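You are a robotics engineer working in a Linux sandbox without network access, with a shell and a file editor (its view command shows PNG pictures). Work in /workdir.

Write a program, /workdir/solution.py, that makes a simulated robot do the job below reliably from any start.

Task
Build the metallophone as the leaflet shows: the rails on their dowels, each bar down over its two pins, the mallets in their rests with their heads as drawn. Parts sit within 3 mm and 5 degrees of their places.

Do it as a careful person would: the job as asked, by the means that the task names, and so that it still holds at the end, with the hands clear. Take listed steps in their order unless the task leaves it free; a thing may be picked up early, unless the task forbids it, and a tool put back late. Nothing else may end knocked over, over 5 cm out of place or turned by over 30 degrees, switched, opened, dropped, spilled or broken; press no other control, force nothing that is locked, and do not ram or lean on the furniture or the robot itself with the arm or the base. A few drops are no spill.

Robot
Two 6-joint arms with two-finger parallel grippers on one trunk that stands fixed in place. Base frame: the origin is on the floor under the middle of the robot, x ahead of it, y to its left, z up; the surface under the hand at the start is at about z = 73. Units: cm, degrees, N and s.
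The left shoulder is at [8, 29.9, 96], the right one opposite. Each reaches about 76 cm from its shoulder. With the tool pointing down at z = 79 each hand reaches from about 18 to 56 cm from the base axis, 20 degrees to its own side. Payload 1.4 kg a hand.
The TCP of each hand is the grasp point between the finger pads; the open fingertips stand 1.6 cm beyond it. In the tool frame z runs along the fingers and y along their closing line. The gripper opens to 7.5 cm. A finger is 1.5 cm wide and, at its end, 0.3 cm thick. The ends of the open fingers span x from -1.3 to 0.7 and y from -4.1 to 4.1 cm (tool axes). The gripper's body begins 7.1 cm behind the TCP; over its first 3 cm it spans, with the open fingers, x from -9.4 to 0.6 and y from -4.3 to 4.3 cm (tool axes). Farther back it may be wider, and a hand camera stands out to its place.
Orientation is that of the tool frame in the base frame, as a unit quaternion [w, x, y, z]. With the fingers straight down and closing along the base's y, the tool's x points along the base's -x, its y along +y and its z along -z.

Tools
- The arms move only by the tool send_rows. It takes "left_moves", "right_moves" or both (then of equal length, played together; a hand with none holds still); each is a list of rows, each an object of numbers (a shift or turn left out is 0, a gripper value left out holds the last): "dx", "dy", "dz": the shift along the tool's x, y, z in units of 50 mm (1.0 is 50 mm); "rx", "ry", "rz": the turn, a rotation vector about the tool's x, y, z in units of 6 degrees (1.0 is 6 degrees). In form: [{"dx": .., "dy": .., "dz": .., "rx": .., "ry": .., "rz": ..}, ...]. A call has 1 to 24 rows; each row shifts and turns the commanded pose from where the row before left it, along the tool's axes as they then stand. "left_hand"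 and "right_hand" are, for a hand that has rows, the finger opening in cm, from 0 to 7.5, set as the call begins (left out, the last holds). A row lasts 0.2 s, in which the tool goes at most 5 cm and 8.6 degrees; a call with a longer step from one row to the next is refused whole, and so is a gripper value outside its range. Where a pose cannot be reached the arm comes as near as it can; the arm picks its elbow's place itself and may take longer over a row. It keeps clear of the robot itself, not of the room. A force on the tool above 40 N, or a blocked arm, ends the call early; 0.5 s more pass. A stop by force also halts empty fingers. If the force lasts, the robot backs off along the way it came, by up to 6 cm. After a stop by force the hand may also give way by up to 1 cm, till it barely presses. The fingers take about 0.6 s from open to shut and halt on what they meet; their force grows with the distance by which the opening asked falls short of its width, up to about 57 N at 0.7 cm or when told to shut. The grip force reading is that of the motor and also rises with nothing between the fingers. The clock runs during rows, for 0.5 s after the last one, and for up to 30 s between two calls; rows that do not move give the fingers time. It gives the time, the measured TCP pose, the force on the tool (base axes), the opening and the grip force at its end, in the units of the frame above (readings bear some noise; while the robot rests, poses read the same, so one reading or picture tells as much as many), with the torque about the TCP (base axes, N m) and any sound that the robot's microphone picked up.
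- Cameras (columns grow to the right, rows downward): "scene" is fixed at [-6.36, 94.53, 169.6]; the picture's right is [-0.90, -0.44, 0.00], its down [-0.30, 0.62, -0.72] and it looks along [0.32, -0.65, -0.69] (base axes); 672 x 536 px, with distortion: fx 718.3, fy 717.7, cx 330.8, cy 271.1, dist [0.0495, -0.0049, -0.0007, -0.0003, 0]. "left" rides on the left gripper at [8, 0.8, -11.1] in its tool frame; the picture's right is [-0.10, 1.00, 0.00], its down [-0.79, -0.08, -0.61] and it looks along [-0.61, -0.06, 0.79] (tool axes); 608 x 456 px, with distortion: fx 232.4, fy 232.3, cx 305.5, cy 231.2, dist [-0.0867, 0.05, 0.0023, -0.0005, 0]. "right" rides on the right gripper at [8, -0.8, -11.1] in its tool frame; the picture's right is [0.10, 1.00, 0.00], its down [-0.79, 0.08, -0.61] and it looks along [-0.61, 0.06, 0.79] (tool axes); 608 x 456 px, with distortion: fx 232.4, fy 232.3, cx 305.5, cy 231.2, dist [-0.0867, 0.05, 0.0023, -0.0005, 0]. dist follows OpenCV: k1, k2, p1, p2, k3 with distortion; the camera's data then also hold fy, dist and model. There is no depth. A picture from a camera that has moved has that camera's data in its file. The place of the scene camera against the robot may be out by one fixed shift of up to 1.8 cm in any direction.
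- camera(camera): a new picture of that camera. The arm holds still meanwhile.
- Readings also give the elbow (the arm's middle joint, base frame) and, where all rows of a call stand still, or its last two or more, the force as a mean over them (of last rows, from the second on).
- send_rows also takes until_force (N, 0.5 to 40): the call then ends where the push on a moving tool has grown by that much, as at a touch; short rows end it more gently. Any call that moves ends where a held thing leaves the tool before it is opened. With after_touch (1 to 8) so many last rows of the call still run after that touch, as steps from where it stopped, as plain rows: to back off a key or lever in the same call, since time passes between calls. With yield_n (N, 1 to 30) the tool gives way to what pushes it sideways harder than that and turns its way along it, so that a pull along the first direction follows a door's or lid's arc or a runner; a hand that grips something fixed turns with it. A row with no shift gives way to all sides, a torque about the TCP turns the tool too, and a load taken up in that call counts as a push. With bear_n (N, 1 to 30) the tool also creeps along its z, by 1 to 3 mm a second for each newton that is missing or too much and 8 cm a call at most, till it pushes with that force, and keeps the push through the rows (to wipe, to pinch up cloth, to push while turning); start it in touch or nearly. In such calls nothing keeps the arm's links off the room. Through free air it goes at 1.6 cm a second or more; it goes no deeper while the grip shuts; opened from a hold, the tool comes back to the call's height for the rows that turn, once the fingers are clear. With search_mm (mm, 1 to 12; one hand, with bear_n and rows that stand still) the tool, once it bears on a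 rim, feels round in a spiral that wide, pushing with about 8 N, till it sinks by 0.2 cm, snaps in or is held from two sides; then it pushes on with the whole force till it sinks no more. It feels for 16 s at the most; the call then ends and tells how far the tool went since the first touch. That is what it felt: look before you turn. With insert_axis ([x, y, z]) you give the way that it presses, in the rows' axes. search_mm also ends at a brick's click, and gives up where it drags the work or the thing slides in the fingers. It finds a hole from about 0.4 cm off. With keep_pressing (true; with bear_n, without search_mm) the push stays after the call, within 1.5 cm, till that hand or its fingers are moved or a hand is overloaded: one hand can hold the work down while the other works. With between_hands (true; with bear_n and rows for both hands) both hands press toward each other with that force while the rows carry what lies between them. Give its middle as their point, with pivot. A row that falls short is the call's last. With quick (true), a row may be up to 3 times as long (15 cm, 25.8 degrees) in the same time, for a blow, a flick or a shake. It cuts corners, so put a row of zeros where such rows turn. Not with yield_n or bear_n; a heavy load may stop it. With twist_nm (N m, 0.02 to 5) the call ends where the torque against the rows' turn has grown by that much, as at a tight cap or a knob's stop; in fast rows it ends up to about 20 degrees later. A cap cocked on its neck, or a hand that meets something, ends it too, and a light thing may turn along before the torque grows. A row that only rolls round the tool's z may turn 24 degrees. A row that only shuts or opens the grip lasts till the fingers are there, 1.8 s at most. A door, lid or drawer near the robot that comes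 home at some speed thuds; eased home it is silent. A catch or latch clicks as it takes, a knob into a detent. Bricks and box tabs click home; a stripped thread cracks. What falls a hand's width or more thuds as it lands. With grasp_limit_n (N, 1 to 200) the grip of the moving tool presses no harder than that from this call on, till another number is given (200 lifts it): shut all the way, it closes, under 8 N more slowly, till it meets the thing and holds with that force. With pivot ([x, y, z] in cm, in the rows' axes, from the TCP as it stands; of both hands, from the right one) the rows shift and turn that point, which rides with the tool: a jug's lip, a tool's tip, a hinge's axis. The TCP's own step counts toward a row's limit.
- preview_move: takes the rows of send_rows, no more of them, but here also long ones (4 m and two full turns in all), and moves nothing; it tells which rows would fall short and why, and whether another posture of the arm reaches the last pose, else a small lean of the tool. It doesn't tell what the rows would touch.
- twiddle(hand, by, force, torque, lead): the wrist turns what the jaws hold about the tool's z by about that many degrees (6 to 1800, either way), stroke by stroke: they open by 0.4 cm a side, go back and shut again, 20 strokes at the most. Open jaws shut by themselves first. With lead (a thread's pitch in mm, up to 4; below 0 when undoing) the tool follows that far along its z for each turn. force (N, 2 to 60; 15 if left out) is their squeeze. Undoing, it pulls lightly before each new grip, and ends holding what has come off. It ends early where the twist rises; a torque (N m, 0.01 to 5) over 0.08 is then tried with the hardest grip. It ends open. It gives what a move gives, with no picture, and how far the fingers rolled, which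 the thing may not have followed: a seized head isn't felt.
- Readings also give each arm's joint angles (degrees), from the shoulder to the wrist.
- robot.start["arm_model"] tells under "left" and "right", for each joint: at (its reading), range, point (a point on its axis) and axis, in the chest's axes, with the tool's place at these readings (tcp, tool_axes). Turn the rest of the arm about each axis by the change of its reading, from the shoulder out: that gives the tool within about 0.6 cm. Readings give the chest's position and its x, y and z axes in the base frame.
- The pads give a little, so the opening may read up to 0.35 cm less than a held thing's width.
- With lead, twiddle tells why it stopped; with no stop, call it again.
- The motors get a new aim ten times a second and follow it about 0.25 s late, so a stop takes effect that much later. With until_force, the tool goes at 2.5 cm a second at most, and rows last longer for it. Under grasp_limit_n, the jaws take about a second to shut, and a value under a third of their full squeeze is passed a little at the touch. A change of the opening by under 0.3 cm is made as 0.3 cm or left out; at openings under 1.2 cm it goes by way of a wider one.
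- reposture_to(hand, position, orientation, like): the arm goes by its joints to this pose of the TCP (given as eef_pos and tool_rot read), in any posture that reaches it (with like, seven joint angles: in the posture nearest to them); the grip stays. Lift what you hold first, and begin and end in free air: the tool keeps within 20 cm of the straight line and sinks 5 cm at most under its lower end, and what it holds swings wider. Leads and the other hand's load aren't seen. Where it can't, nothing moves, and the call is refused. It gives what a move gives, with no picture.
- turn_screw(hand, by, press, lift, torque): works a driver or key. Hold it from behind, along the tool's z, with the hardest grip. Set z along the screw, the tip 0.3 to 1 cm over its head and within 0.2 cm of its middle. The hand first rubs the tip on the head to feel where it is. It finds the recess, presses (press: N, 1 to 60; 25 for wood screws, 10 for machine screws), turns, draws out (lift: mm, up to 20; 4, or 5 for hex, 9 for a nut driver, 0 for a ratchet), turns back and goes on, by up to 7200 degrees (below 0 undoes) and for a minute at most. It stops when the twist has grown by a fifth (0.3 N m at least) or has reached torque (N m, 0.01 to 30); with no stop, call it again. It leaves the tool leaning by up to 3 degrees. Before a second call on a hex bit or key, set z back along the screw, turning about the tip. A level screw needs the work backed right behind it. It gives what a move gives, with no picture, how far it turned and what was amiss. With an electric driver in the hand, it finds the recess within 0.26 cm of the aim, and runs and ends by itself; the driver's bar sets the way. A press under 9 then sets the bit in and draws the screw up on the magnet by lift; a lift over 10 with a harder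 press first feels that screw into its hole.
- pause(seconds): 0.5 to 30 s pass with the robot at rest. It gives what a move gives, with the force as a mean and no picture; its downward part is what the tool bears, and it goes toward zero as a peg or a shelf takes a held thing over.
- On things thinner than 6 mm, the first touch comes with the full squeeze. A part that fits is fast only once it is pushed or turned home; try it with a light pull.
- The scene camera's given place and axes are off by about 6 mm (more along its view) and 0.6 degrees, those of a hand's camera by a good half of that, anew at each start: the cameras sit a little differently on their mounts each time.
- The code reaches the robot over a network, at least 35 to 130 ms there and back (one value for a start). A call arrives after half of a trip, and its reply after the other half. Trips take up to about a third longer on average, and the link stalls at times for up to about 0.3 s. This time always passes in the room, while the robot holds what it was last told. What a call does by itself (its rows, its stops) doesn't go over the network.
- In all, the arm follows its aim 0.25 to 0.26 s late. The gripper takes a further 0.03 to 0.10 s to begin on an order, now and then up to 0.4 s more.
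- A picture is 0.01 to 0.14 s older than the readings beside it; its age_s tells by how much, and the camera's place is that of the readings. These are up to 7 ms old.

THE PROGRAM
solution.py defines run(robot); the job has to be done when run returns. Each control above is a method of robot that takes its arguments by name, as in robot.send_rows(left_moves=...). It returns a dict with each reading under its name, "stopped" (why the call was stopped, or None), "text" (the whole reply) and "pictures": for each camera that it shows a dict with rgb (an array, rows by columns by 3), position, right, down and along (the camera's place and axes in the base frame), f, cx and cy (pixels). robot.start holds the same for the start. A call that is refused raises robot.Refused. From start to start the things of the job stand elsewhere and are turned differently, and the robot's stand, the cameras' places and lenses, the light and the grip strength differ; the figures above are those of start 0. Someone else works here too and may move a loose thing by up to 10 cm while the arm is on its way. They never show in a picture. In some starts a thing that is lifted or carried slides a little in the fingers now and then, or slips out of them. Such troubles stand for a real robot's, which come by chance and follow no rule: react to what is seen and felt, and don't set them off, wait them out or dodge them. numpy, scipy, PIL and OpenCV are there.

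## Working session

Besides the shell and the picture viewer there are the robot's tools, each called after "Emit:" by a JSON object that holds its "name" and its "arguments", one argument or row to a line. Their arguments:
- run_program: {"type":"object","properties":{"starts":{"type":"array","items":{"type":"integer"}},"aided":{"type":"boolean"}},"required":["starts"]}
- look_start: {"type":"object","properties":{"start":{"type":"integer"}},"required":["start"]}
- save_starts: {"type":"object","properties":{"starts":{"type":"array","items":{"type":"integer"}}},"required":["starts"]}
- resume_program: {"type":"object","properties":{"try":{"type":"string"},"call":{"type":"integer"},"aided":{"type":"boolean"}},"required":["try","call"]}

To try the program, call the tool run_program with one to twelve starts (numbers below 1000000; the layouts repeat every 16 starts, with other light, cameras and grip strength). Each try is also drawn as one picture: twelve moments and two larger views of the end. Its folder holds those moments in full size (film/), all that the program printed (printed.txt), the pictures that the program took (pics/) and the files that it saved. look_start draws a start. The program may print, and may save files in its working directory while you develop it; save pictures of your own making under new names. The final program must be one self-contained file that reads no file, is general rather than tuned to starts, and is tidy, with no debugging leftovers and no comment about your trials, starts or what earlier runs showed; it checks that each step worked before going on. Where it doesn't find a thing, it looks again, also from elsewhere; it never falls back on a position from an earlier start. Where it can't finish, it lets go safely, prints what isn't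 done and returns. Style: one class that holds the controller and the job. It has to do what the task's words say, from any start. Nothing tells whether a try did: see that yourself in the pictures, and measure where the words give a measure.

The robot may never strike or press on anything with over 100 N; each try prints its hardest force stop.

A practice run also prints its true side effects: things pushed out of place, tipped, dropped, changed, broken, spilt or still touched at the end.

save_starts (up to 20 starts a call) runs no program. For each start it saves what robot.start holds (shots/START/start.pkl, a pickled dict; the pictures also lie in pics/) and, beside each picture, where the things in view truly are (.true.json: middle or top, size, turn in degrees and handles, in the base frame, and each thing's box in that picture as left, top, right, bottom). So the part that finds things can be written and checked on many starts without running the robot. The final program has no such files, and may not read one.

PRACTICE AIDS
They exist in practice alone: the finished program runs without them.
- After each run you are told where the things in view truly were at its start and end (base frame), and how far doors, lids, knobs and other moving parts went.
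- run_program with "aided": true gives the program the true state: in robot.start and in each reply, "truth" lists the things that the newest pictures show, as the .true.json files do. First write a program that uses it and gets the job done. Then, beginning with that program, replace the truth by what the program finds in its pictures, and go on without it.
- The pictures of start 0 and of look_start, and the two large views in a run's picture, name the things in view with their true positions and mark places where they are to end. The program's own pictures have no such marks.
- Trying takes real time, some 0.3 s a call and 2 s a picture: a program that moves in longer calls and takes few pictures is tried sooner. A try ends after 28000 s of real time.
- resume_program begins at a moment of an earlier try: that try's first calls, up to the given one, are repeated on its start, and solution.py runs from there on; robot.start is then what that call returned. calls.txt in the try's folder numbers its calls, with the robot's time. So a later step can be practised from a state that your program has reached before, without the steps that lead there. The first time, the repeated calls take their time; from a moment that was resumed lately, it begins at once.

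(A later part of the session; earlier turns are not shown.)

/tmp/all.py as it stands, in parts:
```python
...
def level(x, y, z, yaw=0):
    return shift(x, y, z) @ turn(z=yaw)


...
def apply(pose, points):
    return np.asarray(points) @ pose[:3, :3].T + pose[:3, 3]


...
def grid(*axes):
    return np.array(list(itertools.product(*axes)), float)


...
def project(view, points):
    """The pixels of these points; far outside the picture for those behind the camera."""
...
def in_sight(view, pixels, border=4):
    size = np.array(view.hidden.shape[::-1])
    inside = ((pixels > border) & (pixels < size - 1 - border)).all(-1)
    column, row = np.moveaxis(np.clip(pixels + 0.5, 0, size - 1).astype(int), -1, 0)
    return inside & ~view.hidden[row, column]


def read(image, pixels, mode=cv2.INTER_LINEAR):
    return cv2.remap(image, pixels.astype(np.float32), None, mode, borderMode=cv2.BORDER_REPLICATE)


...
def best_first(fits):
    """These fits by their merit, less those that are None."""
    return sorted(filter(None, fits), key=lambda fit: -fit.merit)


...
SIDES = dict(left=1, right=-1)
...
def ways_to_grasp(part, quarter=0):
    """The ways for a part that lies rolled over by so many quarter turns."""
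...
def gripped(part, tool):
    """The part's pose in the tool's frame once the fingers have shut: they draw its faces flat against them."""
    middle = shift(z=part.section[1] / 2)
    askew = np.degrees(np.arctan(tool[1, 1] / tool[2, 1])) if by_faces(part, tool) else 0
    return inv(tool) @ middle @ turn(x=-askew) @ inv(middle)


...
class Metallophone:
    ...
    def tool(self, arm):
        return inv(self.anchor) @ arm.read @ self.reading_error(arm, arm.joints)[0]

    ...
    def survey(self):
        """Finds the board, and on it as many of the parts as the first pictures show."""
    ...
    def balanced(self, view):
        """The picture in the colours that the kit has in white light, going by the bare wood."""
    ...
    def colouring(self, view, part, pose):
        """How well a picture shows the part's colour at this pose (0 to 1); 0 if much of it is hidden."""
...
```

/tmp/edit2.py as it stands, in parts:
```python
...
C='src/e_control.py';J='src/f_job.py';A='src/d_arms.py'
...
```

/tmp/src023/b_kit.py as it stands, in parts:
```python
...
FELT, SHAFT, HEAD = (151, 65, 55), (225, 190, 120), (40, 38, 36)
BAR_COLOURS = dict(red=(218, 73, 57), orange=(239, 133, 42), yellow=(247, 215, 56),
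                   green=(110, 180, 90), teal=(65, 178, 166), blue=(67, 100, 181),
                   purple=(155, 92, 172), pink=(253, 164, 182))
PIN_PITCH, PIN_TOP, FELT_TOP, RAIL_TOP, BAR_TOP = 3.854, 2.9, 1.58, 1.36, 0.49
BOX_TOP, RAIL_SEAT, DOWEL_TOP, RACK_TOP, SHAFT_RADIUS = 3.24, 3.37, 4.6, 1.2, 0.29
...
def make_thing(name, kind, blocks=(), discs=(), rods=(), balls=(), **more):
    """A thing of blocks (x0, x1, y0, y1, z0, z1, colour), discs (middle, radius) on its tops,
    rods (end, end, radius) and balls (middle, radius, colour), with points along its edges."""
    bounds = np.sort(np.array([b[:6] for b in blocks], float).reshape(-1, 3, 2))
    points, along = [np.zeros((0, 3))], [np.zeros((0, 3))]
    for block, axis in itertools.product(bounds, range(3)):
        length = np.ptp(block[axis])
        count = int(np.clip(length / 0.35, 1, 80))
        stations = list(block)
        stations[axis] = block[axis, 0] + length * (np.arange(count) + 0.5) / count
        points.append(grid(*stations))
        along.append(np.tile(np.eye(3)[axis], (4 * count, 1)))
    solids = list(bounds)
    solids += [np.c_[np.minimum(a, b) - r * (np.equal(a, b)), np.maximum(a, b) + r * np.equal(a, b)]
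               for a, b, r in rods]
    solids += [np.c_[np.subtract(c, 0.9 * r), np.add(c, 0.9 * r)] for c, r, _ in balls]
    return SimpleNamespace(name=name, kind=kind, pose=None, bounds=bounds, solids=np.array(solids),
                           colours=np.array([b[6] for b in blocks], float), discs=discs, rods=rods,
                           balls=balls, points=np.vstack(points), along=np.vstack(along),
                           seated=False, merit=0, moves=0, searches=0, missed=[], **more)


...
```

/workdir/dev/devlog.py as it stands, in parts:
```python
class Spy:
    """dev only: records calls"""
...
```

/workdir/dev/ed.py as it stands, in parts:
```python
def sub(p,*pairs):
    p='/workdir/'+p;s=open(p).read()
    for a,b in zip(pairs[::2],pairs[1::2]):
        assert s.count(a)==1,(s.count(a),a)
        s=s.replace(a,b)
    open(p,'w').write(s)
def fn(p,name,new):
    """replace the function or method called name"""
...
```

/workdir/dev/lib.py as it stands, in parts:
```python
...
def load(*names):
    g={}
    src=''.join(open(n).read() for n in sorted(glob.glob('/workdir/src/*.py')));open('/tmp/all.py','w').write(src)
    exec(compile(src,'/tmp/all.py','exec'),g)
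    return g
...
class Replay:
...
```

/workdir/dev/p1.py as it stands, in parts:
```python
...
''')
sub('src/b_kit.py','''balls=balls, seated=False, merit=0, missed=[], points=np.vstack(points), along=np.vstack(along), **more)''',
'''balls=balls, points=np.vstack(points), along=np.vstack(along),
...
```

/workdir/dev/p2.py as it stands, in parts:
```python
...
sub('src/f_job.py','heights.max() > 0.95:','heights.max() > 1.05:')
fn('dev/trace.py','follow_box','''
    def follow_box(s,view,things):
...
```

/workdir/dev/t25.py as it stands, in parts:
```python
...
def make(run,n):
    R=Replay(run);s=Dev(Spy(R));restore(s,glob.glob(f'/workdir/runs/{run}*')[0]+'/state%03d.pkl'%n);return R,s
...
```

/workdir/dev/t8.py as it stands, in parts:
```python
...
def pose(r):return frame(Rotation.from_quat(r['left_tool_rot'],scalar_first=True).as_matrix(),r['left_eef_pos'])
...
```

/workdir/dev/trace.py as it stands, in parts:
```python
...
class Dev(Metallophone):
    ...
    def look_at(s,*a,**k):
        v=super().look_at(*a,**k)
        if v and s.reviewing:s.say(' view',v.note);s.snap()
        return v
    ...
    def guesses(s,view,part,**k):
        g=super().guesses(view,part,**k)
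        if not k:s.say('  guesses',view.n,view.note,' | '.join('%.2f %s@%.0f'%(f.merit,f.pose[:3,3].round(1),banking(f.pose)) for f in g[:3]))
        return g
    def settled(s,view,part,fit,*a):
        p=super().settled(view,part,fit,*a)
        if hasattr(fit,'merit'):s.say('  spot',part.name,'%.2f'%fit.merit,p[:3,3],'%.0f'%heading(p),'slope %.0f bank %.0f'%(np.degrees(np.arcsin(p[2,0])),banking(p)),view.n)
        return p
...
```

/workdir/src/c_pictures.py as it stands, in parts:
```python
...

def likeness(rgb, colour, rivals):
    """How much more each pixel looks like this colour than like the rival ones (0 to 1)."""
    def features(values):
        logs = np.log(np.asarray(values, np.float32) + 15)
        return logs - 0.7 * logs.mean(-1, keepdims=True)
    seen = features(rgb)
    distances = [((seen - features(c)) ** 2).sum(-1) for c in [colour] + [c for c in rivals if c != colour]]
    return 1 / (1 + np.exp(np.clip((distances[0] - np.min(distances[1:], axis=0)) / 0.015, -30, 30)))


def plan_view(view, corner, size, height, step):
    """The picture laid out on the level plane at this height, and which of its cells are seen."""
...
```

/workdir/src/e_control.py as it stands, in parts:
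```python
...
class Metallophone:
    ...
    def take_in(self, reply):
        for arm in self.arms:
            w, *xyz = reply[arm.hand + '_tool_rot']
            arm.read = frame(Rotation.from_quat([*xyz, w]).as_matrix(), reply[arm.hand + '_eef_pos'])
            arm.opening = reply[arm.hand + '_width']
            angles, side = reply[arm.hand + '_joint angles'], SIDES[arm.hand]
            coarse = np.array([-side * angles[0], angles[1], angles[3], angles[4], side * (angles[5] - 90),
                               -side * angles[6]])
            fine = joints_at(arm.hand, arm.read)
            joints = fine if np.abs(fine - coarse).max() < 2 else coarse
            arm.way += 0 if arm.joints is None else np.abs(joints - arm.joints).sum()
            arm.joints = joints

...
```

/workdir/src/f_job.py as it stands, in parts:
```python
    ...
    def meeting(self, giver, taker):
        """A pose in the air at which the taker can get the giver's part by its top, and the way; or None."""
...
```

```bash
cd /workdir; cut -c1-170 runs/024_start51/printed.txt | head -24; ls -t runs | head -3; diff -rq src /tmp/src023
```

```text
  0 1750 ROUTE orange bar NONE 2s
  0 1750 DRAG [2.2  0.01 0.  ] left
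  3 1762   recheck True cam 0.75/747 d0.27/0.3 box 0.73 0.2,0.0,0.1 0.71 0.70 [-0.01 -0.03 -0.    0.01  0.29 -0.63]
  5 1764   recheck True cam 0.73/597 d0.04/0.1 box 0.72 0.1,0.0,0.1 0.72 0.70 [ 0.01  0.    0.    0.   -0.   -0.05]
 10 1776 FIND orange bar [ 9.17 11.27  4.9 ]
 14 1784   guesses 14 cam 0.75/1257 d0.12/0.2 box 0.72 0.1,0.1,0.1 0.98 [11.  11.   5.2]@-11 | 0.95 [11.2 11.1  4.8]@0 | 0.92 [11.  11.2  5.2]@14
 16 1791   guesses 16 cam 0.70/1187 d0.14/0.1 box 0.67 0.1,0.1,0.1 0.18 [22.6 51.9  0.2]@-92
 18 1798   guesses 18 cam 0.72/1088 d0.14/0.3 box 0.71 0.1,0.1,0.1 0.94 [11.1 11.4  5.1]@2 | 0.93 [11.2 11.3  5. ]@3 | 0.93 [11.2 11.2  4.9]@-0
 18 1798   spot orange bar 0.97 [11.24 11.13  4.86] 0 slope -1 bank -0 14
 18 1798 ROUTE orange bar left final c16 t29/30 l10/18   3s
 20 1810   recheck True cam 0.65/314 d0.11/0.3 box 0.61 0.1,0.1,0.1 0.82 0.80 [ 0.12 -0.02  0.    0.    0.   -0.08]
 22 1812   recheck True cam 0.64/308 d0.21/0.3 box 0.61 0.1,0.2,0.1 0.82 0.69 [-0.17  0.03  0.1   0.51 -0.5   0.1 ]
 25 1819   shut True 2.07 amiss [-0.13 -0.04 -0.1 ] 
 27 1821   watch True w2.07 cam 0.64/310 d0.03/0.2 box 0.62 0.1,0.3,0.0 0.81 slip 0.23/0.2  F2
 27 1821  route orange bar left final c0 t28/30 l8/17   0s
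 29 1824   watch True w2.07 cam 0.62/422 d0.14/0.2 box 0.59 0.1,0.3,0.0 0.70 0.71 slip 0.03/0.3 off [-1.5  1.4 29.6 -1.5  1.5 30.4] F1
 31 1827   watch True w2.07 cam 0.62/439 d0.17/0.3 box 0.61 0.2,0.4,0.1 0.69 0.70 slip 0.00/0.1 off [-2.2 -3.3 23.3 -2.2 -2.7 23.3] F1
 33 1830   watch True w2.07 cam 0.61/424 d0.04/0.2 box 0.60 0.2,0.4,0.0 0.67 0.68 slip 0.00/0.1 off [ 0.8  1.2 13.9  0.8  0.8 13.7] F1
 35 1832   watch True w2.07 cam 0.61/435 d0.02/0.2 box 0.60 0.2,0.4,0.0 0.68 0.68 slip 0.01/0.0 off [-0.3  0.9 12.4 -0.3  0.7 12.7] F1
 35 1832   lower
 37 1835   watch True w2.07 cam 0.61/427 d0.07/0.2 box 0.60 0.2,0.5,0.0 0.67 0.67 slip 0.02/0.3 off [0.2 0.4 6.6 0.2 0.1 6.5] F1
 39 1837   watch True w2.07 cam 0.63/466 d0.07/0.2 box 0.63 0.2,0.5,0.0 0.65 0.64 slip 0.01/0.2 off [0.5 0.3 0.6 0.5 0.3 0.4] F5
 42 1842   confirm orange bar True True cam 0.62/427 d0.07/0.2 box 0.61 0.3,0.6,0.0 0.64 0.66 [ 1.2  0.4 -0.   1.2  0.5  0. ]
True
024_start51
023_start48
023_start51
Files src/c_pictures.py and /tmp/src023/c_pictures.py differ
Files src/d_arms.py and /tmp/src023/d_arms.py differ
Files src/e_control.py and /tmp/src023/e_control.py differ
Files src/f_job.py and /tmp/src023/f_job.py differ
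```

```bash
cd /workdir/dev; cat > t29.py <<'E'
from t25 import *
import io,contextlib
for f in sorted(glob.glob('/workdir/runs/0[12]*/state013.pkl')):
    run=f.split('/')[-2]
    R=Replay(run);s=Dev(Spy(R));t=time.time()
    try:
        with contextlib.redirect_stdout(io.StringIO()):s.survey()
    except Exception as e:print(run,repr(e));continue
    old=pickle.load(open(f,'rb'))['parts']
    print(run,' '.join('%.2f'%p.merit for p in s.parts),'max diff %.2f'%max(min(norm(p.pose[:3,3]-q.pose[:3,3]) for q in old if q.pose is not None and q.name==p.name) for p in s.parts if p.pose is not None),'%.0fs'%(time.time()-t),flush=True)
E
python t29.py
cat > t30.py <<'E'
from t25 import *
R,s=make('023_start48',139);rng=np.random.default_rng(0)
import collections;C=collections.Counter()
for p,qs in((s.bars[1],(2,1,-1)),(s.bars[7],(2,1)),(s.rails[0],(1,-1))):
  for q in qs:
    W=[w for w in ways_to_grasp(p,q) if w.cost<6]
    for i in rng.choice(len(W),10,replace=False):
      w=W[i];arm=s.arms[rng.integers(2)]
      arm.load=p;arm.grip=gripped(p,w.tool);arm.opening=w.width-.1;m=Metallophone.meeting(s,arm,s.arms[arm is s.arms[0]]);arm.load=None
      C[p.name,q,bool(m)]+=1
      if not m:print(p.name,q,arm.hand,w.tool[:3,3],w.tool[:3,2],w.tool[:3,0])
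print(C)
E
python t30.py
```

```text
017_start18 0.97 0.97 0.99 1.01 1.00 1.02 1.03 0.96 1.03 1.02 0.95 0.00 max diff 0.13 16s
017_start21 0.95 1.00 1.00 1.00 1.02 1.01 1.03 1.01 1.02 1.00 0.95 0.00 max diff 0.07 18s
017_start23 0.96 0.93 0.98 1.01 1.02 1.02 1.01 1.02 1.02 1.00 0.96 0.89 max diff 0.11 16s
Counter({('orange bar', 2, True): 10, ('orange bar', 1, True): 10, ('orange bar', -1, True): 10, ('pink bar', 2, True): 10, ('pink bar', 1, True): 10, ('rail', 1, True): 10, ('rail', -1, True): 10})Traceback (most recent call last):
  File "/workdir/dev/t29.py", line 10, in <module>
    print(run,' '.join('%.2f'%p.merit for p in s.parts),'max diff %.2f'%max(min(norm(p.pose[:3,3]-q.pose[:3,3]) for q in old if q.pose is not None and q.name==p.name) for p in s.parts if p.pose is not None),'%.0fs'%(time.time()-t),flush=True)
                                                                        ~~~^^^^^^^^^^^^^^^^^^^^^^^^^^^^^^^^^^^^^^^^^^^^^^^^^^^^^^^^^^^^^^^^^^^^^^^^^^^^^^^^^^^^^^^^^^^^^^^^^^^^^^^^^^^^^^^^^^^^^^^^^^^^^^^^^^^
  File "/workdir/dev/t29.py", line 10, in <genexpr>
    print(run,' '.join('%.2f'%p.merit for p in s.parts),'max diff %.2f'%max(min(norm(p.pose[:3,3]-q.pose[:3,3]) for q in old if q.pose is not None and q.name==p.name) for p in s.parts if p.pose is not None),'%.0fs'%(time.time()-t),flush=True)
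                                                                            ~~~^^^^^^^^^^^^^^^^^^^^^^^^^^^^^^^^^^^^^^^^^^^^^^^^^^^^^^^^^^^^^^^^^^^^^^^^^^^^^^^^^^^^^^^
ValueError: min() iterable argument is empty
```

```bash
cd /workdir/dev; sed -i 's/min(norm(p.pose\[:3,3\]-q.pose\[:3,3\]) for q in old if q.pose is not None and q.name==p.name)/min([norm(p.pose[:3,3]-q.pose[:3,3]) for q in old if q.pose is not None and q.name==p.name]+[9])/; s/runs\/0\[12\]\*/runs\/0[12][893]*/' t29.py; python t29.py
```

```text
019_start34 0.97 0.98 0.98 0.99 0.96 1.01 1.03 1.02 1.02 1.00 0.93 0.92 max diff 9.00 20s
019_start35 0.95 0.96 0.98 1.02 1.02 1.01 1.02 1.01 1.02 1.01 0.95 0.00 max diff 0.04 16s
019_start38 0.98 0.96 0.99 1.01 0.98 1.01 1.01 0.99 1.01 0.99 0.94 0.93 max diff 0.10 20s
019_start40 0.96 0.95 0.99 0.99 1.00 1.01 1.02 0.98 1.00 0.99 0.95 0.91 max diff 0.05 13s
019_start42 0.95 0.99 0.99 1.01 1.02 1.02 1.02 1.02 1.02 1.00 0.96 0.00 max diff 0.03 14s
019_start47 0.96 0.98 0.00 1.00 0.99 1.02 1.02 1.02 1.01 1.00 0.94 0.00 max diff 0.02 20s
023_start48 0.96 0.98 1.02 0.98 1.02 1.02 1.02 1.01 1.02 1.00 0.96 0.00 max diff 0.09 15s
023_start51 0.96 0.97 0.97 1.00 1.01 1.01 1.02 1.00 1.00 1.01 0.95 0.00 max diff 0.00 19s
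```

```bash
cd /workdir/dev; python - <<'E'
from ed import *
sub('src/e_control.py',"""        for arm in self.arms:
            for x, y in ((-10, 15), (7, 25)):
                view = self.look_at(np.array([x, y * SIDES[arm.hand], 1]), arm, pitch=0)
                for part in self.parts if view else ():
                    fits = self.guesses(view, part, rolls=[0]) if part.merit < 0.95 else []
                    if fits and fits[0].merit > max(0.85, part.merit):
                        part.pose, part.merit = self.settled(view, part, fits[0], 3), fits[0].merit
        return True
""","""        views = [self.look_at(np.array([x, y * SIDES[arm.hand], 1]), arm, pitch=0)
                 for arm in self.arms for x, y in ((-10, 15), (7, 25))]
        for part in self.parts:
            fits = best_first(fit for view in views if view for fit in self.guesses(view, part, rolls=[0]))
            if fits and fits[0].merit > 0.85:
                part.pose = self.settled(fits[0].view, part, fits[0], reach=3)
        return True
""")
sub('src/b_kit.py',"seated=False, merit=0, moves=0","seated=False, moves=0")
sub('dev/trace.py',"""    def settled(s,view,part,fit,*a):
        p=super().settled(view,part,fit,*a)
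""","""    def settled(s,view,part,fit,**a):
        p=super().settled(view,part,fit,**a);part.merit=getattr(fit,'merit',0)
""")
E
sed -i 's/%p.merit for/%getattr(p,"merit",0) for/' t29.py; python t29.py; grep -E "spot red|FIND red" ../runs/019_start47/printed.txt | cut -c1-120
```

```text
019_start34 0.98 0.98 1.03 1.01 0.96 1.03 1.04 1.02 1.02 1.01 0.93 0.91 max diff 9.00 31s
019_start35 0.99 0.96 0.98 1.02 1.02 1.01 1.02 1.02 1.02 1.02 0.95 0.93 max diff 0.19 27s
019_start38 0.98 0.96 0.99 1.01 0.99 1.01 1.01 1.01 1.01 1.01 0.94 0.92 max diff 0.17 30s
019_start40 0.96 0.95 0.99 1.02 1.00 1.01 1.02 0.98 1.02 1.01 0.95 0.90 max diff 0.19 28s
019_start42 0.99 0.97 0.99 1.02 1.02 1.02 1.02 1.02 1.02 1.02 0.96 0.94 max diff 0.20 27s
019_start47 0.98 0.96 0.00 1.00 0.98 1.02 1.02 1.02 1.01 1.03 0.94 0.93 max diff 0.26 29s
023_start48 0.99 0.97 1.02 0.99 1.02 1.02 1.02 1.02 1.02 1.00 0.96 0.94 max diff 0.25 28s
023_start51 0.96 0.96 0.99 1.01 1.01 1.01 1.02 1.00 1.01 1.02 0.94 0.94 max diff 0.24 30s
 81  153 FIND red bar [0. 0. 0.]
 94  192   spot red bar [  2.86 -28.5    1.2 ] 90 tilt 0 0.51/0.67 0.67/0.00 0.85 cam 0.77/1289 d0.07/0.0 box 0.76 0.0,0
```

```bash
cd /workdir/dev; cat > t31.py <<'E'
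from t25 import *
import io,contextlib
for run in sys.argv[1:]:
    R=Replay(run);s=Dev(Spy(R));V=[];la=s.look_at
    s.look_at=lambda *a,**k:(V.append(la(*a,**k)),V[-1])[1];s.guesses=lambda *a,**k:[]
    with contextlib.redirect_stdout(io.StringIO()):s.survey()
    old=pickle.load(open(glob.glob(f'/workdir/runs/{run}*')[0]+'/state013.pkl','rb'))['parts']
    if old[2].pose is None:old[2].pose=level(2.86,-28.5,1.2,90)
    print(run)
    for p,q in zip(s.parts,old):
        if q.pose is None or p.kind=='mallet':continue
        out=[]
        for v in V:
            c=s.colouring(v,p,q.pose)
            px=project(v,apply(q.pose,grid(np.linspace(-3,3,9),(-.4,.4),[p.patch[2]])))
            if in_sight(v,px).all():out.append('%.2f %s'%(c,np.median(read(s.balanced(v).rgb,px[None])[0],0).round()))
        print('  ',p.name,p.patch[3],*out)
E
python t31.py 019_start47 023_start51
```

```text
019_start47
   rail (151, 65, 55) 0.78 [170.  65.  57.] 0.84 [161.  67.  59.]
   rail (151, 65, 55) 0.76 [168.  63.  56.] 0.92 [158.  61.  52.]
   red bar (218, 73, 57) 0.11 [200.  97.  87.]
   orange bar (239, 133, 42) 0.97 [200. 103.  36.]
   yellow bar (247, 215, 56)
   green bar (110, 180, 90) 1.00 [ 96. 180.  74.] 0.85 [126. 195. 105.]
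   teal bar (65, 178, 166) 1.00 [ 51. 156. 149.] 0.72 [ 97. 166. 157.]
   blue bar (67, 100, 181) 1.00 [ 63. 104. 200.]
   purple bar (155, 92, 172) 0.95 [ 92.  58. 109.]
   pink bar (253, 164, 182) 0.97 [273. 179. 195.]
023_start51
   rail (151, 65, 55) 0.72 [176.  80.  71.] 0.83 [166.  73.  64.]
   rail (151, 65, 55) 0.75 [178.  80.  70.] 0.81 [173.  72.  63.]
   red bar (218, 73, 57) 0.81 [229.  78.  71.]
   orange bar (239, 133, 42) 0.97 [184.  89.  26.] 1.00 [239. 131.  36.]
   yellow bar (247, 215, 56) 1.00 [267. 243.  65.]
   green bar (110, 180, 90) 1.00 [ 77. 154.  63.] 0.88 [126. 191. 109.]
   teal bar (65, 178, 166) 1.00 [ 53. 191. 183.] 0.91 [104. 210. 206.]
   blue bar (67, 100, 181) 1.00 [ 38.  62. 118.] 1.00 [ 57.  95. 184.]
   purple bar (155, 92, 172) 1.00 [159.  94. 189.] 1.00 [104.  56. 120.]
   pink bar (253, 164, 182) 0.99 [254. 162. 179.] 0.99 [235. 148. 178.]
```

```bash
cd /workdir/dev; python - <<'E'
from ed import *
fn('src/c_pictures.py','likeness','''
def likeness(rgb, colour, rivals):
    """How much more each pixel looks like this colour than like the rival ones (0 to 1)."""
    def features(values):
        logs = np.log(np.asarray(values, np.float32) + 15)
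        return logs - 0.7 * logs.mean(-1, keepdims=True)
    seen, shades = features(rgb), REDS if colour in REDS else [colour]
    own, other = (np.min([((seen - features(c)) ** 2).sum(-1) for c in colours], axis=0)
                  for colours in (shades, set(rivals) - set(shades)))
    return 1 / (1 + np.exp(np.clip((own - other) / 0.015, -30, 30)))
''')
sub('src/b_kit.py',"PIN_PITCH, PIN_TOP,","REDS = [FELT, BAR_COLOURS['red']]       # glare makes these two look alike\nPIN_PITCH, PIN_TOP,")
E
python t29.py; cd ..; ./mk.sh; python -c "import ast;ast.parse(open('solution.py').read())"
```

```text
019_start34 0.99 0.98 1.03 1.01 0.96 1.03 1.04 1.02 1.02 1.01 0.93 0.91 max diff 9.00 32s
019_start35 1.00 0.96 1.03 1.02 1.02 1.01 1.02 1.02 1.02 1.02 0.95 0.93 max diff 0.19 28s
019_start38 0.99 0.96 1.03 1.01 0.99 1.01 1.01 1.01 1.01 1.01 0.94 0.92 max diff 0.17 29s
019_start40 0.97 0.95 1.01 1.02 1.00 1.01 1.02 0.98 1.02 1.01 0.95 0.90 max diff 0.19 28s
019_start42 0.99 0.97 0.99 1.02 1.02 1.02 1.02 1.02 1.02 1.02 0.96 0.94 max diff 0.20 26s
019_start47 1.00 1.00 0.98 1.00 0.98 1.02 1.02 1.02 1.01 1.03 0.94 0.93 max diff 9.00 30s
023_start48 1.00 0.98 0.98 0.99 1.02 1.02 1.02 1.02 1.02 1.00 0.96 0.94 max diff 0.25 27s
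023_start51 0.97 0.97 1.02 1.01 1.01 1.01 1.02 1.00 1.01 1.02 0.94 0.94 max diff 0.24 31s
```

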